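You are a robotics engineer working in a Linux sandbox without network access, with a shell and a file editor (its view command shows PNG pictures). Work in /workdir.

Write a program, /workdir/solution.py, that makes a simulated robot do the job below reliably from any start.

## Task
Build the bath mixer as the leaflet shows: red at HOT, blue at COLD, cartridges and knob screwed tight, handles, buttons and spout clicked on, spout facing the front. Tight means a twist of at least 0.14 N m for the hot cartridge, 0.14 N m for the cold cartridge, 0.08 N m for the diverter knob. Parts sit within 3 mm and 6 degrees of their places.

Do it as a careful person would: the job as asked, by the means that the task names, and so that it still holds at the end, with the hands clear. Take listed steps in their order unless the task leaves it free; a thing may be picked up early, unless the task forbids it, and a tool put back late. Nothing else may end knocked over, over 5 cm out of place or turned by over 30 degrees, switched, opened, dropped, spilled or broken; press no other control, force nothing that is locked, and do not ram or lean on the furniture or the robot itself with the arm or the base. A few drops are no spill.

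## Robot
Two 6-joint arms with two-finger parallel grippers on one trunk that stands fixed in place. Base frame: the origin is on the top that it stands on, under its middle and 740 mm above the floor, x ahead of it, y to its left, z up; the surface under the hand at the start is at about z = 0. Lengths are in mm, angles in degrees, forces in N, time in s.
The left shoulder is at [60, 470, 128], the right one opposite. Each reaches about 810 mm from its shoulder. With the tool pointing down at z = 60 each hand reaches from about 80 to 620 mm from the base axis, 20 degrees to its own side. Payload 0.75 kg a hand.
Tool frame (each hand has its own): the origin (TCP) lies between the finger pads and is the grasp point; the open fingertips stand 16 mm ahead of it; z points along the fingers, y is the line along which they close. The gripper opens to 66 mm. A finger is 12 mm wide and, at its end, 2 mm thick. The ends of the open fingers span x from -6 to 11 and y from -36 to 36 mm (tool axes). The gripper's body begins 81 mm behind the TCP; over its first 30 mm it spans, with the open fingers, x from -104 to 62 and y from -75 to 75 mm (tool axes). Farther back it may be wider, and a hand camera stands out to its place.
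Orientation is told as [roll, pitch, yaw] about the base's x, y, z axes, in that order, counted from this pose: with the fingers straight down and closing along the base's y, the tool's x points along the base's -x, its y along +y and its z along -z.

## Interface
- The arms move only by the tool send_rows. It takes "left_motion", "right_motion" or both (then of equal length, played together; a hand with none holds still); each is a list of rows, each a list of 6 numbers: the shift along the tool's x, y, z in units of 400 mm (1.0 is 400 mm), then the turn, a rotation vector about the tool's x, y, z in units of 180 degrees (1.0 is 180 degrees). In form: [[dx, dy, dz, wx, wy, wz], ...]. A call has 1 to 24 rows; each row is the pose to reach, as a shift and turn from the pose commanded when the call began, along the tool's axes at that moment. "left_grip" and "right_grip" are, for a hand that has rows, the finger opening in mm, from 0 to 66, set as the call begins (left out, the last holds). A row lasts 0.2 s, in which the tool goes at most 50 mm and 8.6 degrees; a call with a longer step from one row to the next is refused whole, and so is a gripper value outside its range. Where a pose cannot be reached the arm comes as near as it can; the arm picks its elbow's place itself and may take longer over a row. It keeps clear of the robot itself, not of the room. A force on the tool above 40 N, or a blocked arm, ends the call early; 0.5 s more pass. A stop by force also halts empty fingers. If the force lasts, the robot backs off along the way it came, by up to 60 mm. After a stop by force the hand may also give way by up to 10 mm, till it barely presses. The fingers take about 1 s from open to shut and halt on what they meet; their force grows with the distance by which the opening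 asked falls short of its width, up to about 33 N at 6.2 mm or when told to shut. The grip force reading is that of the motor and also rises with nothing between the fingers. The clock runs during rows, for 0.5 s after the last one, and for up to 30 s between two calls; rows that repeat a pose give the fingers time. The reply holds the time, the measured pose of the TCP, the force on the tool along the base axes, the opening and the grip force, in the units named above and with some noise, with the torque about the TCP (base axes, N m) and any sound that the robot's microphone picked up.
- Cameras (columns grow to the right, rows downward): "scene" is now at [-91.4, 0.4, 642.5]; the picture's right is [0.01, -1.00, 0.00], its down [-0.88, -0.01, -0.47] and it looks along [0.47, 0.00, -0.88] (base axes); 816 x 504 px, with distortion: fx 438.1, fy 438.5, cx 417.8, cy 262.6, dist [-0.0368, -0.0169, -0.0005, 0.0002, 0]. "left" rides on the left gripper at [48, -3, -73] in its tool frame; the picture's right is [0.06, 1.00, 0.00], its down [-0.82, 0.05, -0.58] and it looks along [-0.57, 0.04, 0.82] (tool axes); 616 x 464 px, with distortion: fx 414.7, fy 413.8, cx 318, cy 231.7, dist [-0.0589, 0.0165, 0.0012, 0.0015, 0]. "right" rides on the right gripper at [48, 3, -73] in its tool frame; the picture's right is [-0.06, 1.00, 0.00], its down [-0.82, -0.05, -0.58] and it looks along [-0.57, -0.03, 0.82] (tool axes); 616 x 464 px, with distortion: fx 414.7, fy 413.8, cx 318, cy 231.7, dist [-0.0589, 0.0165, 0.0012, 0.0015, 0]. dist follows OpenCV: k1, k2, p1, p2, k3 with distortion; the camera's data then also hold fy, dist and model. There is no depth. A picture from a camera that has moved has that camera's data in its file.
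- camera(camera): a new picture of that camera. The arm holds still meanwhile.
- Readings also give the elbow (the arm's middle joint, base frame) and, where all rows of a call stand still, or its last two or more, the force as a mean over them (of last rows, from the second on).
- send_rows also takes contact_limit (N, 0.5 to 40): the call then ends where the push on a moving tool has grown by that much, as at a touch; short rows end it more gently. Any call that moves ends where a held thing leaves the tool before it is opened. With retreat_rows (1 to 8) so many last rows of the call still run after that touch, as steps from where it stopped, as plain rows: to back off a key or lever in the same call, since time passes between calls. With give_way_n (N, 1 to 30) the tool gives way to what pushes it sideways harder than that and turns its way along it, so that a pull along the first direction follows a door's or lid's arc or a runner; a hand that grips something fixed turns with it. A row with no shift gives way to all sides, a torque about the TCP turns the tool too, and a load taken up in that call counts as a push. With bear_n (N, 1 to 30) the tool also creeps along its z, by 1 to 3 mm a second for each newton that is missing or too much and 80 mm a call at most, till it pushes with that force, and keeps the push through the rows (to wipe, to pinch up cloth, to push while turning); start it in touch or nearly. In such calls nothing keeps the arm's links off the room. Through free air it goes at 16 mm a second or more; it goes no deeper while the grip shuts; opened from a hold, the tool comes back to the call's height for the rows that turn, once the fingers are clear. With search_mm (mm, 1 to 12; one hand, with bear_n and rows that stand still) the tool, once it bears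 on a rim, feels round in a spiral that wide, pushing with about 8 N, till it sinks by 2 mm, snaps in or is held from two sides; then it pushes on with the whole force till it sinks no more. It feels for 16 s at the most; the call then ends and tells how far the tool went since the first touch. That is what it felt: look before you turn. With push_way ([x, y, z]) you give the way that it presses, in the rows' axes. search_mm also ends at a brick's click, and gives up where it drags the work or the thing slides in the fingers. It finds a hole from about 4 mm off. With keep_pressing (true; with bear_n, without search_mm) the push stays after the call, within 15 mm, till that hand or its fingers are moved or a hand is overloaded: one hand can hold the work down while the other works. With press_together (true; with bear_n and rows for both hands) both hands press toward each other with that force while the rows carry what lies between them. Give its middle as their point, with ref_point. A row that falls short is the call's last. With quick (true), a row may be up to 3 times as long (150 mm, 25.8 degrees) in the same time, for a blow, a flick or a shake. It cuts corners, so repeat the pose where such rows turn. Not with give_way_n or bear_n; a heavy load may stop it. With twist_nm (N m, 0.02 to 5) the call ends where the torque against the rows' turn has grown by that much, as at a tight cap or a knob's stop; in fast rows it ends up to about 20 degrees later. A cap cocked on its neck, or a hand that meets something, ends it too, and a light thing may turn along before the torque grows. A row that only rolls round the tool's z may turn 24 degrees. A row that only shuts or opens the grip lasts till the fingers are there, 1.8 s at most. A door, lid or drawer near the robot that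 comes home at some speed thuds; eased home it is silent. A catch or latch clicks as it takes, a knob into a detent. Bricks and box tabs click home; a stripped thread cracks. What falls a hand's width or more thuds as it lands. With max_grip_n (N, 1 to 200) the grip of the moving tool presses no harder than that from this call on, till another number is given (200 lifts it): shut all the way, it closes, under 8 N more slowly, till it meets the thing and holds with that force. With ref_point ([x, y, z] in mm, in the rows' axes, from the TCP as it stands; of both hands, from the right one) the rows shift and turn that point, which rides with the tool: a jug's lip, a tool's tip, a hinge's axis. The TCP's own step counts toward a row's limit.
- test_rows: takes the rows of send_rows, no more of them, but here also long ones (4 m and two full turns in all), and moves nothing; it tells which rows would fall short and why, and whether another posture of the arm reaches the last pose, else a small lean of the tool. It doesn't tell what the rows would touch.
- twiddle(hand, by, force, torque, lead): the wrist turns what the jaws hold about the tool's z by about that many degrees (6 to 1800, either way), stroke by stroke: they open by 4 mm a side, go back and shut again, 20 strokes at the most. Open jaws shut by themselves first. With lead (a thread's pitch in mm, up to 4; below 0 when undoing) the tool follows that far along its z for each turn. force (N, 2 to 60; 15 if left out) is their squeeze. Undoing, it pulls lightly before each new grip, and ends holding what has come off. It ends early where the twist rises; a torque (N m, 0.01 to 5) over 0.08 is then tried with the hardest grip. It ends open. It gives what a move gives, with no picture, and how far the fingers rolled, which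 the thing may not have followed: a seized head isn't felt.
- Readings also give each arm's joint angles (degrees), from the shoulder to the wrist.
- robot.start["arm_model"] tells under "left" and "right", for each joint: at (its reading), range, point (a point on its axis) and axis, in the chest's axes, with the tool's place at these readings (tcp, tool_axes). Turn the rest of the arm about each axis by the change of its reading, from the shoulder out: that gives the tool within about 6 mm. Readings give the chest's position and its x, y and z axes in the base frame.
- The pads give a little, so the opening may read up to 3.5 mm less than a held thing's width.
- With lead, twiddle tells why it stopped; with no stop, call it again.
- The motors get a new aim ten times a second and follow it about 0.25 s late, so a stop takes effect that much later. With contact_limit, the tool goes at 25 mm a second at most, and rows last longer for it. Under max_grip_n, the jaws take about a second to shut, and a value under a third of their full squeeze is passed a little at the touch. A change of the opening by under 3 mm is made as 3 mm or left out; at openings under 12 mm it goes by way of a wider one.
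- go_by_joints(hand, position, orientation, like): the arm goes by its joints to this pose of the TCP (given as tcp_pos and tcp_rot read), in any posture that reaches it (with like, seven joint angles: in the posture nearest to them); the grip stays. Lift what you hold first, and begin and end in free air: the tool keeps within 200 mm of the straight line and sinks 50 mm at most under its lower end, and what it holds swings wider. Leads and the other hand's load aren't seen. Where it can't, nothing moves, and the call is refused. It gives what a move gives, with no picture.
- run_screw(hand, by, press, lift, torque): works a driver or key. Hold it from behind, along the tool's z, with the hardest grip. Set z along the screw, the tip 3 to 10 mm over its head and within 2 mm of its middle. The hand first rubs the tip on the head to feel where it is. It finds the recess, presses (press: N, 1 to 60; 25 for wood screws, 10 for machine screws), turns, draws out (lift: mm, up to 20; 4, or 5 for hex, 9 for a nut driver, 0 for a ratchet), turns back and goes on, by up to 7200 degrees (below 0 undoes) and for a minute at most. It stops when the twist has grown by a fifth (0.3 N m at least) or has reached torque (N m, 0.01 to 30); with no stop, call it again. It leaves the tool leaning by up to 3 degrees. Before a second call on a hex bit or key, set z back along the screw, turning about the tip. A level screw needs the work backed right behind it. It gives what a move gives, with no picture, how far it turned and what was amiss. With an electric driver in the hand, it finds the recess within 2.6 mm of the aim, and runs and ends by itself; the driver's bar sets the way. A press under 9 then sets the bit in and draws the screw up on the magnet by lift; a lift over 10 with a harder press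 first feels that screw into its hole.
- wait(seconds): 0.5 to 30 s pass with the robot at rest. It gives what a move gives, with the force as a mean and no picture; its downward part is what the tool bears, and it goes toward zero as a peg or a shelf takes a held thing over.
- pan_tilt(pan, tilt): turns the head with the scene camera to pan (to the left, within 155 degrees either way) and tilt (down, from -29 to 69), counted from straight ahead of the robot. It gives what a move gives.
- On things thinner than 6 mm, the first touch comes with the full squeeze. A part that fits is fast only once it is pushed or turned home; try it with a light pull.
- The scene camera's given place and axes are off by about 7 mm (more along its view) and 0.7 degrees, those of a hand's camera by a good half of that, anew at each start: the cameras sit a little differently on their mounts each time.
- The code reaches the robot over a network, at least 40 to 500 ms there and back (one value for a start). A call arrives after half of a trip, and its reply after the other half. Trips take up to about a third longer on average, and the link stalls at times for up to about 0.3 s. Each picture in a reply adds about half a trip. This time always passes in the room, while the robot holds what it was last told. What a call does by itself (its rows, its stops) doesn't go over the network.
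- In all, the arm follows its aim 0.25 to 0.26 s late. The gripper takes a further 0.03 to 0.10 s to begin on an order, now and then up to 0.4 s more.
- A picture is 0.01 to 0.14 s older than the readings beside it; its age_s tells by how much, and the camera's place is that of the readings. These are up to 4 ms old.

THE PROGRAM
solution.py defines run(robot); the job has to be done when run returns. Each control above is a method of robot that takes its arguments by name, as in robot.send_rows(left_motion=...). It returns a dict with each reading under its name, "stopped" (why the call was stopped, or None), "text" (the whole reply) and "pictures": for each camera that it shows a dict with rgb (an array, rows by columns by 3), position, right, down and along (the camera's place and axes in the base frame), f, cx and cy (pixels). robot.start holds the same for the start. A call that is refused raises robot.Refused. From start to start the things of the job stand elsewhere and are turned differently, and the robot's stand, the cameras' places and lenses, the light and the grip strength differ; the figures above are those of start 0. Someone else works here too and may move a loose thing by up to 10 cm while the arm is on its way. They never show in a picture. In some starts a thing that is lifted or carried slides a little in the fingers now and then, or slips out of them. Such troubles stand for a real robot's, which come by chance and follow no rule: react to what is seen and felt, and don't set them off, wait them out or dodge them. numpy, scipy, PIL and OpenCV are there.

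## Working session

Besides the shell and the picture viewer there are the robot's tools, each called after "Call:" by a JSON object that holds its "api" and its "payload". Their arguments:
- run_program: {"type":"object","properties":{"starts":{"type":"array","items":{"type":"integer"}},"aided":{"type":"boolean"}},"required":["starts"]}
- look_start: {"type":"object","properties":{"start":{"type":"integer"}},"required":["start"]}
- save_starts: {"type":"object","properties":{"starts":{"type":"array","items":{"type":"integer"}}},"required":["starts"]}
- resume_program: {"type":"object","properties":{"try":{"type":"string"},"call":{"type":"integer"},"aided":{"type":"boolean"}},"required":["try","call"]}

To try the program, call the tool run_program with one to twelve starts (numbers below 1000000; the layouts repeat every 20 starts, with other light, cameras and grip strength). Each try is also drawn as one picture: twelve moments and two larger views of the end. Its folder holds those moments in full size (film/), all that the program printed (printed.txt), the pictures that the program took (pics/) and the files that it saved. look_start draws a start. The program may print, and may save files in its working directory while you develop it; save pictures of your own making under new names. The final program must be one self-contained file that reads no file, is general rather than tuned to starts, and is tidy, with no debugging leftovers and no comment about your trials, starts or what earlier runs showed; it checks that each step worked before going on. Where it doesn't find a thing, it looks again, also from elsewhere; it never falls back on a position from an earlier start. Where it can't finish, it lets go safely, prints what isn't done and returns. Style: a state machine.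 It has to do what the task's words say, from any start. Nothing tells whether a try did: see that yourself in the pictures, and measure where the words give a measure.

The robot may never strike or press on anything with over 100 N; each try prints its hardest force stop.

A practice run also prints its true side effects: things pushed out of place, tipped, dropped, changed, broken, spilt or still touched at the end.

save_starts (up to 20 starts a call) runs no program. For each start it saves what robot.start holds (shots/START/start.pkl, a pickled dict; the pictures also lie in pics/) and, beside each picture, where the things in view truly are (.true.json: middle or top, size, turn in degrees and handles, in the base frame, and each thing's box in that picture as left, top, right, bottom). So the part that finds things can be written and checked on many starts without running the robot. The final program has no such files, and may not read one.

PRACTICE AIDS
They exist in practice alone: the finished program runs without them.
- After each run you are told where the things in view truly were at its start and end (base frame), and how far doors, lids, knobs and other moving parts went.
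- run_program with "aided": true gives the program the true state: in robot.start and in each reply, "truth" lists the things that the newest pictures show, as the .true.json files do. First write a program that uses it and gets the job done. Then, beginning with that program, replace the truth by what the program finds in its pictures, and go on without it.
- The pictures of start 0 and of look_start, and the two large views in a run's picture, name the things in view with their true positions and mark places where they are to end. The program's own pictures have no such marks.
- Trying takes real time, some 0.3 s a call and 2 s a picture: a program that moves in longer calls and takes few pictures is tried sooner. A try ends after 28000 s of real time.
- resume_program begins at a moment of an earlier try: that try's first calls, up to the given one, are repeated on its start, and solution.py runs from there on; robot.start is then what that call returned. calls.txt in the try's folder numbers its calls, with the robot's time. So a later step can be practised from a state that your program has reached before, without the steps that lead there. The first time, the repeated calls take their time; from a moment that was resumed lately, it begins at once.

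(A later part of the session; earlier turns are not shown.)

```bash
cd /workdir/dev; cat src/55_steps.py src/60_planning.py
```

```text
# ---------------------------------------------------------------- the steps of the leaflet

@dataclass(eq=False)
class Step:
    """One part to mount. The heights are those of the part's foot."""
    name: str
    shape: Shape
    at: tuple               # its axis in the body's frame
    over: float             # the highest thing that it has to pass over
    entry: float            # here it meets its hole or its stem
    rest: float             # this far the hand lowers it without force
    home: float             # here it ends
    colour: int = 0
    twist: float = 0.0      # screwed this tight, in N m; well over what is asked, as the reading is rough
    pitch: float = 0.0      # of its thread
    clicks: bool = False


def pair(shape, *heights, marked=False, **fastening):
    return [Step(f"{port} {shape.name}", shape, PORTS[port], *heights, colour * marked, **fastening)
            for port, colour in (("hot", RED), ("cold", BLUE))]


LEAFLET = (pair(SEAT, 78, 78, 72.5, 53)
           + pair(CARTRIDGE, 78, 78, 72, 66, marked=True, twist=0.25, pitch=2)
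           + pair(SHROUD, 124, 99, 79, 78)
           + [Step("diverter knob", KNOB, DIVERTER, 83, 83, 75.5, 69.5, twist=0.13, pitch=1)]
           + pair(HANDLE, 124, 124, 110, 108.3, marked=True, clicks=True)
           + pair(BUTTON, 135.5, 135.5, 130, 128.5, marked=True, clicks=True)
           + [Step("collar", COLLAR, PORTS["hub"], 78, 78, 78, 78),
              Step("spout", SPOUT, PORTS["hub"], 89, 89, 68.5, 66, clicks=True)])

# A spout that lies on its side is first stood up in its block; this step is in the block's frame.
NESTING = Step("spout into its block", SPOUT, tuple(SPOUT_NEST.p[:2]), 27, 27, 6, 5)
# ---------------------------------------------------------------- planning

PAD_MIDDLE = 12.0       # the jaws bear on a part this far ahead of the TCP
HANDY_SPOT = np.array([200, 0, 0])      # in easy reach of both arms
EASY_COST = 10.0        # a plan with no more awkwardness than this is taken at once
RELAY_COST = 14.0       # setting a part down on the way is worth this much awkwardness


def seated(shape, axes, slide=0.0):
    """The tool's pose in a part's frame, when it has these axes and the part sits well between its pads."""
    return Pose((shape.tips + TIPS - PAD_MIDDLE + slide) * Z, axes) @ Pose([-shape.seat, 0, -PAD_MIDDLE])


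def grasp(shape, yaw, lean, slide=0.0):
    """A grip in which the tool leans about the line along which the jaws close."""
    return seated(shape, rotation(yaw * Z) @ DOWN @ rotation(lean * Y), slide)


def grasp_yaws(thing):
    shape = thing.shape
    if 20 < thing.pose.tilt < 160 and shape is not HANDLE:
        level = heading(np.cross(Z, thing.pose.R.T @ Z)) - 90
        return [level, level + 180]
    if shape is SPOUT:
        return [shape.jaws + offset for offset in (0, -9, 9)]
    return shape.jaws + np.arange(0, 360, shape.period or 15)


def stages(thing):
    """The tilts at which a thing may be set down, best first. A hand can tip it by little more than 90 degrees."""
    return [90, 180] if thing.pose.tilt > 120 else [0, 8, thing.pose.tilt] if thing.fallen else [0]


def holds(thing, tilt):
    """The leans and slides of the grips in which a thing may be brought to that tilt, best first."""
    now = thing.pose.tilt if thing.fallen else 0
    leans = [lean for lean in range(-175, 181, 5) if max(abs(abs(lean) - now), abs(abs(lean) - tilt)) < 56]
    ideal = 0 if thing.shape is HANDLE and tilt < 20 else (now + tilt) / 2      # the spokes leave little room to lean
    slides = (-5, -7) if now > 120 else (0, 12, 24) if thing.shape is SPOUT and now else (0,)
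    return [(lean, slide) for slide in slides for lean in sorted(leans, key=lambda lean: abs(abs(lean) - ideal))[:15]]


def opening(shape):
    return min(shape.width + 20, OPEN)


def backed_off(arm, thing, tool):
    """The tool drawn back till the fingertips are clear of the thing, leaning as the arm's reach demands."""
    local = tool.inv()(thing.pose(thing.shape.hull))
    between = local[np.abs(local[:, 0]) < 30, 2]
    back = max(TIPS - between.min(initial=TIPS) + HOVER, 0)
    tool = tool @ Pose(-back * Z)
    axis = unit(np.cross(Z, arm.chain.shoulder - tool.p))
    leaning = (tool.turned(rotation(lean * axis), tool(TIPS * Z)) for lean in np.arange(0, back / 6, 1.5))
    return next((pose for pose in leaning if arm.reaches(pose)), tool)


def aloft(arm, pose, level, radius=1e3):
    """The pose raised to that level and drawn toward the shoulder till it is within reach and radius."""
    pose = pose.shifted(max(level - pose.p[2], 0) * Z)
    inward = (arm.chain.shoulder - pose.p) * [1, 1, 0]
    for drawn in np.arange(max(norm(inward) - radius, 0), max(norm(inward) - 200, 1), 8):
        if arm.reaches(pose.shifted(unit(inward) * drawn)):
            return pose.shifted(unit(inward) * drawn)
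    return pose


def overlook(arm, thing, grip):
    """An upright pose that has the whole thing in the camera's view: turned like that grip, or else outward."""
    axes, points = (thing.pose @ grip).R, thing.pose(thing.shape.hull)
    level = points[:, 2].max() + 60 + thing.shape.span / 3
    outward = rotation(heading(thing.middle - arm.chain.shoulder) * Z) @ DOWN
    for axes in (turn_onto(axes[:, 2], -Z) @ axes, outward):
        overhang = max(((points - thing.middle) @ axes[:, 0]).max() - 25, 0)
        pose = Pose(thing.middle * [1, 1, 0] + overhang * axes[:, 0] + level * Z, axes)
        if arm.reaches(pose):
            break
    return aloft(arm, pose, level)


def awkwardness(arm, poses, gap, solids):
    """How near the arm comes to its limits and to other things at these poses; inf if too near."""
    joints = np.array([arm.joints(pose) for pose in poses])
    if not all(arm.allows(q) for q in joints) or abs(joints[0, 5]) > 163:
        return np.inf
    room = np.min([arm.room(q, gap, solids) for q in joints[:2]], axis=0)
    if room.min() < 0.5:
        return np.inf
    crowding = np.maximum(12 - room[1:], 0)
    return (0.1 * (crowding ** 2).max() + np.abs(joints[0, 5]) / 70 + max(40 - joints[:, 2].min(), 0) / 3
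            + max(joints[:, 2].max() - 148, 0) / 2 + max(joints[:, 4].max() - 110, 0) / 3)


@dataclass
class Plan:
    """How to move a thing: grip is the tool in its frame, target its pose when it is down."""
    arm: Arm
    thing: Thing
    grip: Pose
    target: Pose
    cost: float
    step: Step = None       # none if it only goes to another place on the table
    gap: float = 0.0        # the opening of the jaws, if they only drag it


def cheapest(plans):
    return min((plan for plan in plans if plan and plan.cost < np.inf), key=lambda plan: plan.cost, default=None)


class Planner:
    """Chooses the arm, the grip and the way for moving one thing."""

    def __init__(self, table, arms):
        self.table, self.arms = table, arms

    def lift(self, thing):
        """How far a thing has to go straight up before it is free."""
        plumb = thing.middle * [1, 1, 0] + np.arange(0, 160, 2)[:, None] * Z
        under = np.min([solid.distance(plumb) for solid in self.table.solids(thing)], axis=0) < 2
        return max(plumb[under, 2].max() - thing.pose(thing.shape.hull)[:, 2].min(), 0) + 12

    def pick_cost(self, arm, thing, grip, pose):
        tool, there = pose @ grip, Thing(thing.shape, pose)
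        poses = [tool, backed_off(arm, there, tool), tool.shifted(28 * Z)]
        return awkwardness(arm, poses, opening(thing.shape), self.table.solids(thing) + there.solids)

    def put_cost(self, arm, thing, grip, target, rise):
        tool, there = target.shifted(1.5 * Z) @ grip, Thing(thing.shape, target)
        poses = [tool, backed_off(arm, there, tool), tool.shifted(rise * Z)]
        return awkwardness(arm, poses, thing.shape.width + 14, self.table.solids(thing))

    def best_pick(self, arm, thing, lean, slide=0.0):
        grips = [grasp(thing.shape, yaw, lean, slide) for yaw in grasp_yaws(thing)]
        return min(((self.pick_cost(arm, thing, grip, thing.pose), grip) for grip in grips), key=lambda pair: pair[0])

    def fitting(self, arm, thing, grip, step, cost=0.0):
        """The best of the equal ways in which a part in this grip can go onto the body."""
        plans = []
        for yaw in np.arange(0, 360, thing.shape.period if step.clicks and thing.shape.period else 20):
            target = self.table.body @ Pose.upright([*step.at, step.rest], yaw)
            put = self.put_cost(arm, thing, grip, target, step.over + HOVER - step.rest)
            # The camera, which looks along the tool's -x, is best turned to the middle of the body.
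            put += 2 + 2 * (target @ grip).R[:, 0] @ unit((self.table.body([*PORTS["hub"], step.rest]) - target.p))
            if step.twist:
                put += max(arm.joints(target @ grip)[5] + 20, 0) / 40
            plans.append(Plan(arm, thing, grip, target, cost + put, step))
        return cheapest(plans)

    def finishes(self, step, thing, picked):
        """The best plan to mount a part, either picked where it is or as if it stood at hand."""
        shape, best = thing.shape, None
        for lean in sorted(range(-16, 17, 2), key=abs):
            price = abs(lean) * (2.0 if step.twist or shape is HANDLE else 0.7)
            for arm in self.arms:
                pick, grip = self.best_pick(arm, thing, lean) if picked else (0, grasp(shape, shape.jaws, lean))
                if price + pick < (best.cost if best else np.inf):
                    best = cheapest([best, self.fitting(arm, thing, grip, step, price + pick)])
        return best

    def mounting(self, step, thing):
        """The plan that brings a part onto the body or, failing that, to a better place."""
        finish = self.finishes(step, thing, False)
        direct = None if thing.fallen else self.finishes(step, thing, True)
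        patience = np.inf if thing.shape is SPOUT else RELAY_COST * (1 + 2 * thing.moves)
        if not finish or direct and direct.cost < finish.cost + patience:
            return direct
        best = None
        for tilt, price in zip(stages(thing), (0, 2, 8)):
            for hold in holds(thing, tilt):
                for arm in self.arms:
                    cost, grip = self.best_pick(arm, thing, *hold)
                    if price + cost + 1 < (best.cost if best else np.inf):
                        relay = self.relay(arm, thing, grip, tilt, None if thing.fallen else finish, price + cost)
                        best = cheapest([best, relay])
                if best and (best.cost < EASY_COST or not thing.fallen):
                    return best
        return best or direct

    def relay(self, arm, thing, grip, tilt, finish=None, cost=0.0):
        """Sets a part down at that tilt, for the arm of the finishing plan or else for the same arm."""
        if thing.shape is SPOUT and tilt < 20:
            return self.nesting(arm, thing, grip, cost)
        jaws = grip.R[:, 1]
        lie = rotation(np.copysign(tilt, np.cross(Z, grip.R[:, 2]) @ jaws) * jaws)
        spots = [spot for spot in self.free_spots(thing, finish.target.p * [1, 1, 0] if finish else thing.middle)
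                 if all(norm((spot - a.chain.shoulder)[:2]) < 545 for a in (arm, finish.arm if finish else arm))]
        best = None
        for rank, spot in enumerate(spots[:12] + spots[12:140:8]):
            price = cost + rank / 2 + (self.handiness(finish, spot) if finish else 0)
            for yaw in np.arange(0, 360, 30) if price < np.inf else ():
                there = Thing(thing.shape, thing.shape.resting(rotation(yaw * Z) @ lie).shifted(spot))
                total = price + self.put_cost(arm, thing, grip, there.pose, 20)
                if total < (best.cost if best else np.inf) and not finish:
                    total += self.next_pick_cost(arm, thing, there)
                best = cheapest([best, Plan(arm, thing, grip, there.pose, total)])
            if best and best.cost < cost + 10:
                break
        return best

    def nesting(self, arm, thing, grip, cost):
        """Stands the spout in its block, if possible with its outlet on the post."""
        plans = []
        for block in self.table.all_of(SPOUT_BLOCK):
            others = self.table.solids(block)[1:] if thing in self.table.carried else self.table.assembly()
            for yaw in np.arange(-180, 180, 15):
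                target = block.pose @ Pose.upright([*NESTING.at, NESTING.rest], yaw)
                if gaps(target(SPOUT.hull), others).min() > 15:
                    put = self.put_cost(arm, thing, grip, target, NESTING.over + HOVER) + 8 * (yaw != 0)
                    plans.append(Plan(arm, thing, grip, target, cost + put, NESTING))
        return cheapest(plans)

    def free_spots(self, thing, near):
        """Places on the table with room for a thing and a hand, those on its way first."""
        spots = np.mgrid[110:520:20, -400:401:20, 10:11].reshape(3, -1).T.astype(float)
        room = np.min([solid.distance(spots) for solid in self.table.solids(thing)[1:]], axis=0) - thing.shape.span / 2
        spots, room = spots[room > 22] * [1, 1, 0], room[room > 22]
        way = np.linalg.norm(spots - thing.pose.p, axis=1) / 2 + np.linalg.norm(spots - near, axis=1)
        return spots[np.argsort(way + 4 * np.maximum(50 - room, 0))]

    def handiness(self, finish, spot):
        """What it would cost to pick the thing from that spot for the finishing plan."""
        return min(self.pick_cost(finish.arm, finish.thing, finish.grip, Pose.upright(spot, yaw))
                   for yaw in np.arange(0, 360, 30))

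    def next_pick_cost(self, arm, thing, there):
        """What it would cost to pick the thing from there for its next stage."""
        lean, slide = holds(there, stages(there)[0])[0] if there.shape is not HANDLE else (there.pose.tilt / 2, 0)
        return min(self.pick_cost(arm, thing, grasp(thing.shape, yaw, sign * lean, slide), there.pose)
                   for yaw in grasp_yaws(there)[::1 + len(grasp_yaws(there)) // 8] for sign in (1, -1))

    def dragging(self, thing):
        """The plan that draws a thing away from what it lies against, by whatever part of it the jaws have room for."""
        solids, points = self.table.solids(thing), np.vstack([solid.skin(5) for solid in thing.solids])

        def crowding(way):
            shortfall = [np.maximum(20 - gaps(points + share * way, solids[1:]), 0) for share in (0.3, 0.6, 1)]
            return np.sum(np.square(shortfall)) / 20 + norm(thing.middle + way - HANDY_SPOT)

        way, plans = min(corners(12, 45, 0), key=crowding), []
        for solid in thing.solids[::1 + len(thing.solids) // 6]:
            for yaw, lean in ((yaw, lean) for yaw in range(0, 360, 15) for lean in (0, -30, 30)):
                tips = Pose([*solid.middle[:2], max(solid.middle[2] - 7, points[:, 2].min() + 4)],
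                            rotation(yaw * Z) @ DOWN @ rotation(lean * Y))
                local = tips.inv()(points)
                across = local[np.abs(local[:, 0]) < 8, 1]
                tool = tips @ Pose([-3.4, (across.min() + across.max()) / 2, -TIPS])
                gap = min(np.ptp(across) + 11, OPEN)
                for arm in self.arms:
                    cost = gap / 8 + abs(lean) / 5 + awkwardness(arm, [tool, tool @ Pose(-40 * Z)], gap,
                                                                 solids + thing.solids)
                    if cost < np.inf:
                        cost += awkwardness(arm, [tool.shifted(way), tool.shifted(way + 30 * Z)], gap, solids)
                    plans.append(Plan(arm, thing, thing.pose.inv() @ tool, thing.pose.shifted(way), cost, gap=gap))
        return cheapest(plans)


def route(arm, goal, solids, load=None):
    """Legs of joint paths to the goal: up, across and down, as low as is safe. None if there is no way."""
    start, ends = arm.tool, [arm.q, arm.joints(goal)]
    end_room = [arm.room(q, arm.gap, solids, load).min() for q in ends]
    best = np.inf, None
    for level, radius in [(level, 1e3) for level in (0, 100, 135, 170, 205, 240)] + [(240, 380), (280, 280)]:
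        up, over = aloft(arm, start, level, radius), aloft(arm, goal, level, radius)
        first, last = arm.joints(up), arm.joints(over)
        count = int(np.max(np.abs(last - first) * np.maximum(LEVER, 2)) / 26) + 1
        legs = [arm.straight(start, up), list(np.linspace(first, last, count + 1)[1:]), arm.straight(over, goal)]
        path = [q for leg in legs for q in leg]
        if not np.all((np.array(path) > JOINT_LOW - 4) & (np.array(path) < JOINT_HIGH + 2)):
            continue
        shortfall = 0.0
        for q in path:
            room = arm.room(q, arm.gap, solids, load).min()
            wanted = min([26] + [ease + 0.3 * norm((q - end) * LEVER) for ease, end in zip(end_room, ends)])
            shortfall += max(wanted - room, 0) ** 2 if room > min(2, *end_room) - 1 else np.inf
        if shortfall + level / 10 < best[0]:
            moving = [norm(up.p - start.p) > 3, True, norm(over.p - goal.p) > 3]
            best = shortfall + level / 10, [leg for leg, moves in zip(legs, moving) if moves]
        if shortfall < 4:
            break
    return best[1]
```

```bash
cd /workdir/dev; cat src/50_table.py src/36_finding.py
```

```text
# ---------------------------------------------------------------- what is known of the table

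TOP = Box(Pose([300, 0, -50]), (1000, 1000, 50))
POLE = [Rod.post(50, 0, 60), Rod([0, 0, 0], [-130, 0, 620], 36)]
SHOULDER = [Rod.post(105, 0, 22), Rod.post(64, 0, 85), Rod.post(52, 0, 165)]
LEAST_SCORE, CLEAR_SCORE = 0.3, 0.41


class Table:
    """The body with what is mounted on it, the loose things, and what stands in the way."""

    def __init__(self, arms):
        self.place_robot(arms)
        self.leaflet = []
        self.body = Pose()
        self.mounted = {}           # by step, with poses in the body's frame
        self.loose = []
        self.carried = []
        self.refuted = []           # sightings that a closer look did not bear out
        self.spilt = False          # a part has fallen; it may lie anywhere and any way up
        self.wary = False           # only a clear sighting of it counts

    def place_robot(self, arms):
        shifts = [arm.base(arm.errors)(arm.chain.shoulder) - arm.chain.shoulder for arm in arms]
        self.fixtures = [solid.at(Pose(np.mean(shifts, axis=0) * [1, 1, 0])) for solid in POLE]
        for arm, shift in zip(arms, shifts):
            self.fixtures += [solid.at(Pose((arm.chain.shoulder + shift) * [1, 1, 0])) for solid in SHOULDER]

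    def note_spill(self):
        self.spilt = self.wary = True

    def assembly(self):
        solids = [PLATE] + BODY_SOLIDS + [solid for thing in self.mounted.values() for solid in thing.solids]
        return [solid.at(self.body) for solid in solids]

    def labels(self):
        return [label.at(self.body) for label in LABELS]

    def assembly_outline(self, eye):
        things = list(self.mounted.values())
        curves = [seen_past(body_outline(eye), [solid for thing in things for solid in thing.solids], eye)]
        for thing in things:
            others = BODY_SOLIDS + [solid for other in things if other is not thing for solid in other.solids]
            curves.append(seen_past(placed(thing.shape.outline(thing.pose.inv()(eye)), thing.pose), others, eye))
        return np.vstack(curves)

    def solids(self, without=None):
        return ([TOP] + self.fixtures + self.leaflet + self.assembly()
                + [solid for thing in self.loose if thing is not without for solid in thing.solids])

    def note_leaflet(self, view):
        if leaflet := find_leaflet(view):
            self.leaflet = [BOARD.at(leaflet), STAND.at(leaflet)]

    def all_of(self, *shapes):
        return [thing for thing in self.loose if thing.shape in shapes]

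    def drop(self, thing):
        self.loose = [other for other in self.loose if other is not thing]

    def missing(self, shape):
        known = self.loose + self.carried + list(self.mounted.values())
        return STOCK[shape] - sum(thing.shape is shape for thing in known)

    def levels(self, shape, points, fallen):
        """The level that a shape would rest on at these points; nan where it cannot be."""
        points = points * [1, 1, 0] + 5 * Z
        inside = np.abs(points[:, :2] - [330, 0]) < [390, 680 if self.spilt else 600]
        levels = np.where(inside.all(1), 0.0, np.nan)
        for solid in self.fixtures + self.leaflet:
            levels[solid.distance(points) < 2] = np.nan
        levels[PLATE.at(self.body).distance(points) < 0] = PLATE_TOP if self.spilt else np.nan
        for block in self.all_of(*NESTS):
            top = block.shape.height if self.spilt else np.nan
            levels[block.solids[0].distance(points) < 0] = top if fallen else NESTS[block.shape].get(shape, top)
        return levels

    def sight(self, view, shape, fallen=False):
        """All that might be a thing of this shape in the picture."""
        screens = self.fixtures + self.leaflet + self.assembly() + view.screens
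        if shape not in NESTS:
            screens = screens + [block.solids[0] for block in self.all_of(*NESTS)]
        if shape is SPOUT and not fallen:
            nests = [block.pose @ Pose.upright([0, 0, 0], end) @ SPOUT_NEST
                     for block in self.all_of(SPOUT_BLOCK) for end in (0, 180)]
            return [fit_thing(view, shape, [nest], 14, screens, turn=(1, 1, 4)) for nest in nests]
        lies = [rotation(vector) for vector in shape.fallen] if fallen else [np.eye(3)]
        rest = view.without(self.leaflet + self.assembly()[1:] + self.labels() + [
            solid for thing in self.loose if thing.shape not in NESTS for solid in thing.solids])
        return [thing for paint in shape.paints if lies
                for thing in spot(rest, shape, paint, lies, lambda at: self.levels(shape, at, fallen), screens)]

    def admit(self, sighted):
        """Takes the best of the sighted things into the stock, as far as they are missing."""
        for thing in sorted(sighted, key=lambda thing: -thing.score):
            others = self.assembly()[1:] + [solid for other in self.loose for solid in other.solids
                                            if thing.fallen or thing.shape not in NESTS.get(other.shape, ())]
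            least = CLEAR_SCORE if self.wary and thing.shape not in (SPOUT, *NESTS) else LEAST_SCORE
            known = any(old.shape is thing.shape and norm(old.middle - thing.middle) < 12
                        for old in self.refuted + self.loose)
            if (thing.score > least and self.missing(thing.shape) > 0 and not known
                    and np.all(gaps(thing.pose(thing.shape.hull), others) > -4)):
                self.loose.append(thing)

    def survey(self, view, shapes=tuple(STOCK)):
        """Adds the missing things that the picture shows: blocks first, upright before fallen."""
        parts = [shape for shape in shapes if shape not in NESTS]
        rounds = [(parts, [False, True])] if self.spilt else [(parts, [False]), (parts, [True])]
        for kinds, ways in [(NESTS, [False])] + rounds:
            self.admit([thing for shape in kinds if self.missing(shape) > 0
                        for fallen in ways for thing in self.sight(view, shape, fallen)])

    def confirm(self, view):
        """Forgets the things whose places the picture shows to be empty."""
        for thing in list(self.loose):
            screens = self.solids(thing)[1:] + view.screens
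            whole = outline_at(view, thing.shape.outline, thing.pose)
            shown = view.shows(view.project(seen_past(whole, screens, view.eye)[:, :3]))
            if shown.sum() > 0.7 * len(whole) and fit_thing(view, thing.shape, [thing.pose], 8, screens).score < 0.2:
                self.drop(thing)

    def nest_of(self, spout):
        """The block that the spout stands in, if any; that tells at which end the block has its hole."""
        for block in self.all_of(SPOUT_BLOCK):
            for pose in (block.pose, block.pose @ Pose.upright([0, 0, 0], 180)):
                if norm(pose(SPOUT_NEST.p) - spout.pose.p) < 25 and not spout.fallen:
                    block.pose = pose
                    return block
        return None

    def likeliest_lie(self, view, seen, middle, reach, screens):
        """The thing as it was seen or, if that fits better, lying another way."""
        shape, fits = seen.shape, []
        bottom = seen.pose(shape.hull)[:, 2].min()
        for tip in (0 * Y, *shape.fallen) if shape.fallen else ():
            level = bottom if bottom > PLATE_TOP + 20 else self.levels(shape, middle[None], norm(tip) > 0)[0]
            if np.isfinite(level):
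                guesses = guesses_at(view, shape, rotation(tip), level, shape.middle, view.project(middle))
                fits.append(fit_thing(view, shape, guesses, reach, screens, (6, 6, 3), (2, 2, 8), keep=5))
        #D dev('lies', seen.pose.tilt, seen.merit, *['%.0f:%.2f' % (fit.pose.tilt, fit.merit) for fit in fits])
        for rival in sorted(fits, key=lambda fit: -fit.merit):
            # Two lies may have most of their outline in common; what tells them apart counts again.
            lead = rival.fit.support_beyond(seen.fit) - seen.fit.support_beyond(rival.fit)
            if rival.merit + (lead if abs(rival.pose.tilt - seen.pose.tilt) > 25 else -0.12) > seen.merit:
                seen = rival
        return seen

    def update(self, view, thing, reach, least=0.4):
        """Finds a thing within reach of its place in a hand's picture. Tells whether it is there."""
        shape, pose = thing.shape, thing.pose
        span = 4 if reach < 10 else 10 if shape.period in (0, 90, 180, 360) else shape.period / 2
        count = round(span / min(8, 300 / shape.span)) if shape.period or thing.fallen else 0
        turns = [rotation(k * span / max(count, 1) * Z) for k in range(-count, count + 1)]
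        block = self.nest_of(thing) if shape is SPOUT else None
        if block and self.update(view, block, reach + 6, 0.3):
            # The block shows better where the spout stands than the spout itself, which may lean in it.
            foot = Pose.upright(block.pose(SPOUT_NEST.p), pose.yaw)
            guesses, reach, slack = [foot.turned(turn, foot.p) for turn in turns], 2, ((0.7, 0.7, 0.5), (2, 2, 6))
        else:
            guesses = [pose.turned(turn, thing.middle).shifted(up * Z) for turn in turns for up in (-3, 0, 3)]
            slack = ((6, 6, 3),)
        nested = NESTS.get(shape, ())
        screens = self.leaflet + self.assembly() + view.screens + [
            solid for other in self.loose if other is not thing and other.shape not in nested for solid in other.solids]
        seen = fit_thing(view, shape, guesses, reach, screens, *slack, keep=5)
        #D dev('seen', seen.pose.p - pose.p, wrap(seen.pose.yaw - pose.yaw), seen.support, seen.score, seen.redness)
        if reach > 10 and not block:
            seen = self.likeliest_lie(view.without(self.labels()), seen, thing.middle, reach, screens)
        if seen.support < least or reach > 10 and seen.merit < 1.5 * least:
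            return False
        thing.pose = Pose.upright(seen.pose.p, seen.pose.yaw) if not seen.fallen and not block else seen.pose
        thing.note_colour(seen.redness)
        for block in self.all_of(*NESTS) if thing.fallen else ():
            if gaps(thing.pose(shape.hull), block.solids).min() < 35:
                self.update(view, block, min(reach, 12), 0.3)
        return True
# ---------------------------------------------------------------- finding things in a picture

def judged(view, shape, fit, screens=()):
    """The thing that a fit stands for, scored by its edges and by those paints that can be seen."""
    matches = [view.match(paint, seen_past(fit.pose(points), screens, view.eye))
               for paint, points in shape.paints.items()]
    shares = [match.mean() for match in matches if len(match) > 2]
    shown = min(1.0, fit.count / len(outline_at(view, shape.outline, fit.pose)) / 0.55)
    thing = Thing(shape, fit.pose, shown * fit.support * float(np.mean(shares or [0])), shown * fit.support, fit)
    if shape.marked is not None:
        marks = fit.pose(shape.marked)
        thing.redness = float(np.sum(view.match("red", marks) - view.match("blue", marks))) / len(marks)
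    return thing


def fit_thing(view, shape, guesses, reach, screens=(), shift=(6, 6, 2), turn=(0.7, 0.7, 8), level=True, keep=3):
    """The best fit of a thing within reach, in mm, of the guessed poses."""
    pixels = max(reach * view.scale(guesses[0].p), 3)
    level = level and unit(view.eye - guesses[0].p)[2] > 0.45
    fits = [refine(view, shape.outline, guess, shift, turn, screens, (4, 3, 2))
            for guess in search(view, shape.outline, guesses, pixels, screens, keep=keep, level=level)]
    return max((judged(view, shape, fit, screens) for fit in fits), key=lambda thing: thing.merit,
               default=Thing(shape, guesses[0], fit=Fit(guesses[0])))


def guesses_at(view, shape, lie, level, point, pixel):
    """The poses at every yaw in which a shape rests on a level in that lie, with a point of it at a pixel."""
    scale = view.scale(view.on_level(pixel, level)[0])
    step = min(15, 350 / np.linalg.norm(shape.hull - point, axis=1).max() / max(1, 0.6 * scale))
    poses = [shape.resting(rotation(yaw * Z) @ lie, level)
             for yaw in np.arange(0, (shape.period if abs(lie[2, 2]) > 0.99 else 360) or 1, step)]
    return [pose.shifted(view.on_level(pixel, pose(point)[2])[0] - pose(point)) for pose in poses]


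def spot(view, shape, paint, lies, levels, screens, most=10):
    """Fits of a shape wherever one of its paints shows.

    lies are the axes that it may have, apart from its yaw. levels gives, for points, the level
    that it would rest on there, or nan where it cannot be.
    """
    core, size = shape.paints[paint].mean(0), np.ptp(shape.paints[paint], axis=0).max() / 2
    pixels = view.peaks(paint, 0.55 * min(size, 25) * view.scale(view.on_level(view.centre, 0)[0]))
    points = view.on_level(pixels, shape.resting(lies[0])(core)[2])
    seeds = np.c_[points + levels(points)[:, None] * Z, pixels, levels(points)]
    seeds = seen_past(seeds[np.isfinite(seeds[:, 5])], screens, view.eye)
    found = []
    while len(seeds) and len(found) < most:
        guesses = [guess for lie in lies for guess in guesses_at(view, shape, lie, seeds[0, 5], core, seeds[0, 3:5])]
        found.append(fit_thing(view, shape, guesses, 5 + 0.6 * size, screens))
        if view.extent(paint, seeds[0, 3:5]) > 2.5 * shape.span * view.scale(seeds[0, :3]):
            found[-1].score /= 2        # likely the corner of something large of the same paint
        seeds = seeds[np.linalg.norm(seeds[:, :3] - seeds[0, :3], axis=1) > 6 + size / 2]
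    return found


# The leaflet's frame lies at the middle of its lower edge; it leans back on a stand.
BOARD = Box(Pose(R=rotation(30 * Y)) @ Pose([2, 0, 151.5]), (2, 213, 151.5))
STAND = Box(Pose([146, 0, 80]), (53, 210, 80))


def find_leaflet(view):
    """Finds the leaflet by its lower edge: white above it, the table in front and beside it."""
    board = np.array([[0.5 * z, y, z] for z in (5, 14) for y in np.linspace(-200, 200, 9)]
                     + [[0.5 * z, y, z] for z in (30, 50) for y in (-200, 200)])
    around = np.array([[x, y, 0] for x in (-8, -20) for y in np.linspace(-200, 200, 9)]
                      + [[x, y, 0] for x in (0, -10) for y in (-225, 225)])
    places = np.mgrid[300:800:6, -500:500:8, 0:1].reshape(3, -1).T
    best = 0.6, None
    for yaw in range(-30, 31, 3):
        score = sum(view.sample(paint, places[:, None] + Pose.upright([0, 0, 0], yaw)(points)).mean(1)
                    for paint, points in (("white", board), ("table", around))) / 2
        if score.max() > best[0]:
            best = score.max(), Pose.upright(places[score.argmax()], yaw)
    if best[1] is None:
        return None
    rim = polygon(BOARD.pose(np.array([[-1, 1, -1], [-1, -1, -1], [-1, -1, 1], [-1, 1, 1]]) * BOARD.half), 20, 0.03)
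    return refine(view, lambda eye: rim, best[1], (15, 15, 2), (0.3, 0.3, 4), view.screens, (12, 8, 5, 3, 2)).pose
```

```bash
cd /workdir/dev; sed -n 298,316p src/70_job.py; cat src/35_parts.py; cat src/00_head.py; cat ed.py; diff -r src src_045
```

```text
    def press_down(self):
        """Pushes ever harder, till the part clicks or the push is as hard as it may be."""
        arm, axis = self.arm, self.arm.tool
        for push in range(8, 50, 4):
            if self.clicked() or arm.push > (MOST_PUSH if self.step.clicks else 12) or not arm.bear(axis, 1.5, push):
                break
            #D dev('press', push, arm.tool.p - (self.plan.target @ self.plan.grip).p, arm.reply[arm.side + '_wrist_force'], arm.gap, arm.sounds)
        self.fast = self.clicked()

    def clicked(self):
        return self.step.clicks and self.arm.sounds.rfind("snap") > self.arm.sounds.rfind("pop")

    def turn(self, angle, **options):
        """Rolls the hand and lets the target sink along the thread. Tells whether nothing stopped it."""
        arm, target, before = self.arm, self.plan.target, self.arm.q[5]
        free = arm.roll(angle, **options)
        sunk = (arm.q[5] - before) / 360 * self.step.pitch
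        self.plan.target = target.shifted(-min(sunk, max(target.p[2] - self.seat, 0)) * Z)
# ---------------------------------------------------------------- the loose things
# A thing's frame lies at the foot of its axis, with z up as it is mounted.

RED, BLUE = 1, -1


@dataclass(eq=False)
class Shape:
    """What a thing looks like and how it is held."""
    name: str
    height: float
    solids: list
    edges: list                 # curves that are fixed on it
    rounds: list                # rods, with their end radius, whose flanks show
    paints: dict                # for each of its paints, points that have it
    marked: np.ndarray = None   # points that are red or blue
    period: float = 0.0         # turned by this angle it looks the same; 0 if it is round
    width: float = 0.0          # between the jaws
    tips: float = 0.0           # how high on it the fingertips are
    seat: float = 3.4           # where along the tool's x its axis lies
    jaws: float = 0.0           # the tool's yaw on it, give or take the period
    crown: tuple = ()           # the opening and the height at which fingertips can push it down
    fallen: tuple = ()          # rotation vectors that tip it into the other ways in which it can lie

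    def outline(self, eye):
        edges = np.vstack(self.edges)
        curves = [flanks(rod, eye, max(2, int(rod.length / 4)), end_r) for rod, end_r in self.rounds]
        sight = turn_onto(Z, eye - self.middle)
        curve = seen_past(np.vstack([edges[np.abs(edges[:, 3:] @ sight[:, 2]) < 0.92], *curves]), self.solids, eye)
        # Points that crowd in the picture, like those of a circle that is seen edge on, count once.
        cells = np.round(curve[:, :3] @ sight[:, :2] / max(1.3, norm(eye) / 230))
        return curve[np.unique(cells @ [1, 1000], return_index=True)[1]]

    def at(self, pose):
        return [solid.at(pose) for solid in self.solids]

    @cached_property
    def hull(self):
        return np.vstack([solid.skin() for solid in self.solids])

    @cached_property
    def span(self):
        return float(np.ptp(self.hull, axis=0).max())

    @cached_property
    def middle(self):
        return (self.hull.min(0) + self.hull.max(0)) / 2

    def resting(self, R, level=0.0):
        """Its pose, with its middle over the origin, when it lies on that level with these axes."""
        return Pose(Z * (level - (self.hull @ R.T)[:, 2].min()) - R @ self.middle * [1, 1, 0], R)


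def spokes(points):
    return [(Rod(a * [0.42, 0.42, 1], a, 3.6), 5.25) for a in points]


def bend(x, z, r, start):
    a = np.radians(start + np.linspace(0, 90, 5))
    return np.c_[x + r * np.cos(a), 0 * a, z + r * np.sin(a)]


def slab(name, length, width, height, posts=(), holes=()):
    """A wooden block."""
    top = np.array([[1, 1, 0], [-1, 1, 0], [-1, -1, 0], [1, -1, 0]]) * [length / 2, width / 2, 0] + height * Z
    solid = Box(Pose(height / 2 * Z), (length / 2 - 0.8, width / 2 - 0.8, height / 2 - 0.8))
    margins = [[x, y, height] for x in np.linspace(-0.42, 0.42, 7) * length for y in (-0.36 * width, 0.36 * width)]
    edges = [polygon(top, 14), polygon(top * [1, 1, 0], 10)] + list(holes)
    edges += [circle(post.r, post.b[2], 12, *post.b[:2]) for post in posts]
    return Shape(name, height, [solid, *posts], edges, [(post, None) for post in posts],
                 {"wood": np.array(margins)}, period=360 if posts else 180)


SEAT = Shape("valve seat", 12, [Rod.post(9.65, 0, 12)],
             [circle(9.75, 12, 32), circle(9.75, 0.4, 32), circle(4.9, 12, 16), circle(4.9, 0, 16)],
             [(Rod.post(9.75, 0, 12), None)],
             {"black": corners(8, 6, 8)}, width=19.5, tips=6, fallen=(90 * Y,))
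SHROUD = Shape("shroud", 28, [Rod.post(20.4, 0, 28)],
               [circle(20.7, 28, 48), circle(5.1, 28, 20), circle(21, 0.5, 24), circle(21, 22.1, 24),
                circle(15, 0, 32)], [(Rod.post(21, 0, 28), None)],
               {"chrome": np.vstack([corners(8, 11, 28), corners(12, 17, 28), corners(4, 4, 14), corners(4, 4, 21)])},
               width=42, tips=12, crown=(22, 28), fallen=(90 * Y, 180 * Y))
COLLAR = Shape("collar", 11, [Rod(a, a + 11 * Z, 4.2) for a in corners(20, 15, 0)],
               [circle(19.3, 10.5, 48), circle(19.5, 0.3, 32), circle(12.1, 11, 24), circle(10.6, 9.5, 24),
                circle(10.5, 0, 24)], [],
               {"brass": corners(12, 15.5, 9)}, width=39, tips=4, fallen=(90 * Y, 180 * Y))
KNOB = Shape("diverter knob", 29, [Rod.post(13.2, 14.5, 26.5), Rod.post(10.9, 26.5, 29), Rod.post(7.6, 0, 14.5)],
             [polygon(corners(12, 14, 26.5), 3, 0.2), polygon(corners(12, 14, 14.5), 3, 0.2),
              polygon(corners(12, 11.5, 29), 2, 0.3), circle(7.8, 0, 24), circle(3.5, 0, 12)],
             [(Rod.post(7.8, 0, 14.5), None), (Rod.post(13.8, 14.5, 26.5), None)],
             {"white": np.vstack([corners(4, 3, 26), corners(8, 9, 26)]), "chrome": corners(8, 7, 20)},
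             period=30, width=27, tips=17, seat=0, jaws=15, fallen=(66 * Y, 90 * rotation(15 * Z) @ Y, 180 * Y))
CARTRIDGE = Shape("cartridge", 58,
                  [Rod.post(11.9, 17, 31), Rod.post(3.9, 31, 57), Rod.post(13.1, 12, 17), Rod.post(9.7, 0, 12)],
                  [polygon(corners(6, 13.85, 31, 30), 7), polygon(corners(6, 13.85, 17.1, 30), 4),
                   circle(13.25, 12, 32), circle(2.8, 58, 8), circle(9.8, 0.5, 16)]
                  + [line(a, a + 14 * Z, 2, 0.3) for a in corners(6, 13.85, 17, 30)],
                  [(Rod.post(4, 31, 56), None), (Rod.post(9.8, 0, 12), None)],
                  {"brass": np.vstack([corners(8, 8, 27), [[0, 0, 38], [0, 0, 48]]])}, corners(24, 13.3, 14),
                  period=60, width=24, tips=21, seat=0, jaws=30, fallen=(95 * X, 95 * Y))
HANDLE = Shape("handle", 27,
               [Rod.post(10.8, 0, 27)] + [Rod(s.a, s.b * [1.1, 1.1, 1], 3.6) for s, _ in spokes(corners(4, 26, 19.6))],
               [circle(10.9, 27, 40), circle(5.5, 27, 20), circle(11.5, 1.3, 24), circle(11.5, 8, 24),
                circle(4.6, 0, 20)]
               + [line(a - b, a + b, 3, 0) for a, b in zip(corners(4, 28.6, 20.5), corners(4, 1.3, 0, 90))],
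               spokes(corners(4, 26, 19.6)),
               {"chrome": np.vstack([corners(4, r, 22) for r in (15, 19, 23)] + [corners(4, 8.3, 27, 45)])},
               corners(24, 11.5, 4.5), period=90, width=22, tips=12, seat=3.9, jaws=45, crown=(13, 27),
               fallen=(44 * Y, 58 * unit(X + Y), 180 * Y))
BUTTON = Shape("button", 17, [Rod.post(10, 7, 16), Rod.post(3.9, 0, 7)],
               [circle(10.5, 15.5, 32), circle(9, 17, 16), circle(10.5, 7, 32), circle(4, 0, 20)],
               [(Rod.post(10.5, 7, 15.5), None), (Rod.post(4, 0, 7), None)],
               {"coloured": np.vstack([corners(3, 2, 14), corners(6, 6, 14)])}, corners(6, 5, 14),
               width=21, tips=9, crown=(6, 17), fallen=(47 * Y, 90 * Y, 180 * Y))

PIPE = np.vstack([[0, 0, 34.5], bend(-26.3, 70.7, 26.6, 0), bend(-70.8, 82.8, 14.4, 90), [-85, 0, 67]])
SPOUT = Shape("spout", 108,
              [Rod(a, b, 10.3) for a, b in zip(PIPE, PIPE[1:])] + [Rod.post(14.5, 22, 30.5), Rod.post(9.4, 0, 35)],
              [circle(15, 22, 32), circle(15, 30.5, 32), circle(11.2, 34.6, 24), circle(11, 67, 24, -85),
               circle(10.1, 6.2, 24), circle(10.1, 8.8, 24)],
              [(Rod(a, b, 11), None) for a, b in zip(PIPE, PIPE[1:])] + [(Rod.post(9.8, 2, 22), None)],
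              {"chrome": np.vstack([PIPE[1:9], line(*PIPE[0:2], 4)[:, :3], line(*PIPE[5:7], 4)[:, :3]]),
               "brass": np.vstack([corners(3, 3, z) for z in (2, 12, 16)])},
              period=360, width=22, tips=40, jaws=180, crown=(24, 33), fallen=(92 * X, -92 * X))

CARTRIDGE_BLOCK = slab("cartridge block", 200, 60, 18)
SPOUT_BLOCK = slab("spout block", 130, 70, 27, [Rod.post(9, 27, 72, -46)], [circle(10.5, 27, 32, 42)])
NESTS = {CARTRIDGE_BLOCK: {CARTRIDGE: 6, BUTTON: 11}, SPOUT_BLOCK: {SPOUT: 5}}     # how high parts stand in them
SPOUT_NEST = Pose([42, 0, 5])
STOCK = {CARTRIDGE_BLOCK: 1, SPOUT_BLOCK: 1, SPOUT: 1, CARTRIDGE: 2, BUTTON: 2, COLLAR: 1, KNOB: 1,
         SEAT: 2, SHROUD: 2, HANDLE: 2}


@dataclass(eq=False)
class Thing:
    shape: Shape
    pose: Pose
    score: float = 0.0          # how well it matched the picture, from 0 to 1
    support: float = 0.0        # the share of its outline that lay on edges
    fit: Fit = None
    redness: float = 0.0        # above 0 if it looks marked red, below if blue
    colour: int = 0             # RED or BLUE once a hand camera has seen the mark
    moves: int = 0              # how often it has been set down on the way
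    doubts: int = 0             # how often the last look before the grip has not shown it

    def note_colour(self, redness):
        self.redness = redness
        if abs(redness) > 0.1:
            self.colour = RED if redness > 0 else BLUE

    @property
    def fallen(self):
        return self.pose.tilt > 20

    @property
    def evidence(self):
        return self.support + min(abs(self.redness), 0.3) / 2

    @property
    def merit(self):
        return self.score + self.evidence

    @property
    def solids(self):
        return self.shape.at(self.pose)

    @property
    def middle(self):
        return self.pose(self.shape.middle)
"""Builds the bath mixer of the leaflet with two soft arms and three cameras.

Lengths are in mm and angles in degrees. Things are found by fitting their outlines to the edges
in a picture. The mixer body is the gauge for everything else: it corrects the head camera and
calibrates both arms. The job itself is the state machine in class Job, at the end.
"""
import copy
from dataclasses import dataclass, field
from enum import Enum, auto
from functools import cached_property

import cv2
import numpy as np
from scipy.optimize import least_squares
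def sub(p,*pairs):
    p='/workdir/dev/src/'+p+('' if p.endswith('.py') else '.py'); s=open(p).read()
    for a,b in pairs:
        assert s.count(a)>=1,a
        s=s.replace(a,b)
    open(p,'w').write(s)
diff -r src/35_parts.py src_045/35_parts.py
28,32c28,29
<         sight = turn_onto(Z, eye - self.middle)
<         curve = seen_past(np.vstack([edges[np.abs(edges[:, 3:] @ sight[:, 2]) < 0.92], *curves]), self.solids, eye)
<         # Points that crowd in the picture, like those of a circle that is seen edge on, count once.
<         cells = np.round(curve[:, :3] @ sight[:, :2] / max(1.3, norm(eye) / 230))
<         return curve[np.unique(cells @ [1, 1000], return_index=True)[1]]
---
>         across = np.abs(edges[:, 3:] @ unit(eye - self.middle)) < 0.92
>         return seen_past(np.vstack([edges[across], *curves]), self.solids, eye)
```

```bash
cd /workdir/dev; cat t58.py; cat t57.py; cat t55.py; cat hv.py; cat devhooks.py
```

```text
from hv import *
ims=[];lab=[]
for run in sorted(glob.glob('/workdir/runs/04[4-5]*')):
    lines=open(run+'/dev.txt').read().splitlines(); idx=[i for i,l in enumerate(lines) if '-- INSERT spout' in l]
    if not idx: continue
    L=load(run); n0=int(lines[0].split()[0]); ks=[int(l.split()[0]) for l in lines[idx[0]:] if ' body ' in l]; o=[]
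    for k in ks:
        job=ck_at(run,k,True); a,v=hand_view(L,job,k,n0); col=[s for s in LEAFLET if s.shape is COLLAR][0]
        if col not in job.table.mounted: continue
        v.screens=SPOUT.at(a.tool@job.held) if job.held is not None else job.thing.solids
        body=job.sight_body(v); home=body@Pose([*col.at,col.home])
        s=fit_thing(v,COLLAR,[home],6,v.screens,(4,4,1),keep=5)
        pts=seen_past(home(corners(24,15.5,11)),v.screens,v.eye); m=v.match('brass',pts)
        o.append('%.1f/%.2f/%.2f/b%.2f(%d)'%(norm((s.pose.p-home.p)[:2]),s.fit.support,s.score,m.mean() if len(m) else -1,len(m)))
        if run[-11:] in('044_start75','/045_start6') and (k in ks[:2]+ks[-3:]): ims.append(cv2.resize(draw(v,outline_at(v,COLLAR.outline,home,v.screens)),None,fx=.75,fy=.75,interpolation=cv2.INTER_AREA)); lab.append(k)
    print(run[-11:],*o)
montage(ims,lab,4,'/workdir/pics/a.png',1)
from hv import *
ims=[];lab=[]
for run in sorted(glob.glob('/workdir/runs/03[5-9]*')+glob.glob('/workdir/runs/04[2-5]*')):
    if not glob.glob(run+'/log*.pkl') or not os.path.exists(run+'/dev.txt'): continue
    lines=open(run+'/dev.txt').read().splitlines(); idx=[i for i,l in enumerate(lines) if '-- NEST' in l]
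    if not idx: continue
    i=idx[0]; k=int(lines[i+1].split()[0]); L=load(run); n0=int(lines[0].split()[0])
    print(run[-11:],len(idx),*[l[:90] for l in lines[i+1:i+3]],sep=' | ')
    job=ck_at(run,k,True); a,v=hand_view(L,job,k,n0); im=None
    for t in job.table.all_of(SPOUT_BLOCK): im=draw(v,outline_at(v,t.shape.outline,t.pose),im=im)
    ims.append(cv2.resize(draw(v,outline_at(v,SPOUT.outline,a.tool@job.held),(255,0,255),im=im),None,fx=.75,fy=.75,interpolation=cv2.INTER_AREA)); lab.append(run[-11:])
montage(ims,lab,4,'/workdir/pics/a.png',1)
"""t55.py run call: why is the normal spout grip infeasible"""
from hv import *
for r in sys.argv[1:]:
    run=glob.glob('/workdir/runs/'+r)[0]
    ks=[int(l.split()[0]) for l in open(run+'/dev.txt') if '-- CHOOSE spout' in l]
    if not ks: continue
    job=dev_load(run+'/ck/%d_CHOOSE.ck'%ks[0],None)[0]
    if not job.candidates(): continue
    th=job.candidates()[0]; a=job.arms[1]
    if th.fallen: continue
    sol=job.table.solids(th)
    print(r,th.pose.p,'%.0f'%th.pose.yaw,'leaflet',job.table.leaflet[0].pose.p if job.table.leaflet else None,end=' ')
    for lean in (-16,-8,0,8,16):
        g=grasp(SPOUT,180,lean); tool=th.pose@g; ps=[tool,backed_off(a,th,tool),tool.shifted(28*Z)]
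        q=[a.joints(p) for p in ps]; room=np.min([a.room(x,42,sol+th.solids) for x in q[:2]],0)
        print('| %d: %s elb %.0f room %.0f(%d/%d)'%(lean,''.join('yn'[not a.allows(x)] for x in q),min(x[2] for x in q),room.min(),room.argmin(),len(sol)),end=' ')
    print()
"""hv.py run call[,call..] [zoom] [crop]: hand pictures with the held/handled thing's outline as in the next checkpoint"""
from dv import *
import lib,glob,sys,os
lib._DEV['file']=open('/dev/null','w')
def ck_at(run,k,before=False):
    fs=sorted(glob.glob(run+'/ck/*.ck'),key=lambda f:(int(os.path.basename(f).split('_')[0]),os.path.getmtime(f)))
    n=lambda f:int(os.path.basename(f).split('_')[0])
    return dev_load([f for f in fs if n(f)<k][-1] if before else [f for f in fs if n(f)>=k][0],None)[0]
def open_run(r):
    run=glob.glob('/workdir/runs/'+r+'*')[0]; return run,load(run),int(open(run+'/dev.txt').readline().split()[0])
if __name__=='__main__':
    run,L,n0=open_run(sys.argv[1]); ks=[int(k) for k in sys.argv[2].split(',')]; z=float(sys.argv[3]) if len(sys.argv)>3 else 1
    c=[int(int(v)*z) for v in sys.argv[4].split(',')] if len(sys.argv)>4 else [0,0,9999,9999]; ims=[]
    for k in ks:
        job=ck_at(run,k); a,v=hand_view(L,job,k,n0); pose=a.tool@job.held if job.held is not None else job.thing.pose
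        v.rgb=((v.rgb/255.)**.75*255).astype(np.uint8)
        ims.append(draw(v,outline_at(v,job.thing.shape.outline,pose),z=z)[c[1]:c[3],c[0]:c[2]])
    montage(ims,ks,int(sys.argv[5]) if len(sys.argv)>5 else 2,'/workdir/pics/a.png',1)
import pickle as _pk, os as _os, json as _json, sys as _sys
_DEV={'robot':None,'file':None}
def _fmt(v):
    if isinstance(v,(float,np.floating)): return '%.2f'%v if abs(v)<3 else '%.1f'%v
    if isinstance(v,(np.ndarray,list)): return '['+' '.join('%.1f'%x for x in np.ravel(v))+']'
    return str(v)
def dev(*a):
    r=_DEV['robot']
    if _DEV['file'] is None: _DEV['file']=open('dev.txt','w') if r is not None else _sys.stdout
    print(getattr(r,'n',0),*[_fmt(v) for v in a],file=_DEV['file'],flush=True)
def dev_reply(arm):
    r=arm.reply; dev('reply t',r['time_s'],r[arm.side+'_wrist_force'],arm.gap,' | '.join(l[:110] for l in r['text'].split('\n') if not l.startswith(('left_','right_','time_s','chest','head')) and 'allow a turn' not in l))
def dev_table(job):
    dev('table',job.table.body.p,' '.join('%s%d(%.0f,%.0f%s)'%(t.shape.name.split()[-1][:3],100*t.score,*t.pose.p[:2],',T%.0f'%t.pose.tilt if t.pose.tilt>10 else '') for t in job.table.loose),'MISSING',*[s.name for s in STOCK if job.table.missing(s)])
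def dev_plan(job):
    plan=job.plan; dev('plan',plan.arm.side,plan.step and plan.step.name,plan.cost,plan.thing.pose.p,plan.target.p,plan.arm.joints(plan.thing.pose@plan.grip).round(),plan.arm.joints(plan.target@plan.grip).round(),'lean',angle_between(plan.grip.R[:,2],-Z),'tilt',plan.thing.pose.tilt,plan.target.tilt)
class _P(_pk.Pickler):
    def persistent_id(s,o):
        if o is _DEV['robot']: return 'robot'
        if isinstance(o,Shape): return o.name
        if isinstance(o,Step): return 'step '+o.name
def dev_state(job,state):
    r=_DEV['robot']
    if r is None: return state
    dev('--',state.name,job.step.name if job.step else '','t',max(a.reply['time_s'] for a in job.arms))
    _os.makedirs('ck',exist_ok=True); _P(open('ck/%d_%s.ck'%(r.n,state.name),'wb')).dump((job.__dict__,state.name))
    return state
def dev_load(path,robot):
    steps=LEAFLET+[NESTING]
    class U(_pk.Unpickler):
        def persistent_load(s,k):
            if k=='robot': return robot
            if k.startswith('step '): return [t for t in steps if t.name==k[5:]][0]
            return [h for h in STOCK if h.name==k][0]
    d,state=U(open(path,'rb')).load(); job=Job.__new__(Job); job.__dict__.update(d); _upgrade(job); return job,State[state]
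def dev_run(robot,resume=None,until=None):
    from base import Log
    robot=_DEV['robot']=Log(robot)
    if resume:
        job,state=dev_load(resume,robot); robot.n=int(_os.path.basename(resume).split('_')[0])
    else: job,state=Job(robot),State.SURVEY
    if until: job.steps=job.steps[until if isinstance(until,slice) else slice(until)]
    import builtins
    globals()['print']=lambda *a,**k:(builtins.print(*a,**k),None if k else dev('PRINT',*a))
    job.run(state)

def _upgrade(job):
    d=job.__dict__; d.pop('step',None); d.pop('thing',None); d.setdefault('fast',False)
    t=job.table.__dict__
    if 'carried' not in t:
        t.update(carried=[],refuted=[],spilt=False)
        if job.plan: job.plan.step=job.step if job.plan.final else None
        if job.held is not None: job.table.loose.remove(job.thing); job.table.carried=[job.thing]
    if 'misses' not in d:
        d['misses']=0; d['placed']=False
    for a in job.arms: a.__dict__.setdefault('barred',[]); a.__dict__.setdefault('sounds',''); a.__dict__.setdefault('push',0)
    d.setdefault('seat',job.plan.target.p[2]-(job.plan.step.rest-job.plan.step.home) if job.plan and job.plan.step else 0.0); d.setdefault('frictions',[])

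    t.setdefault('wary',t['spilt']); job.table.place_robot(job.arms)
```

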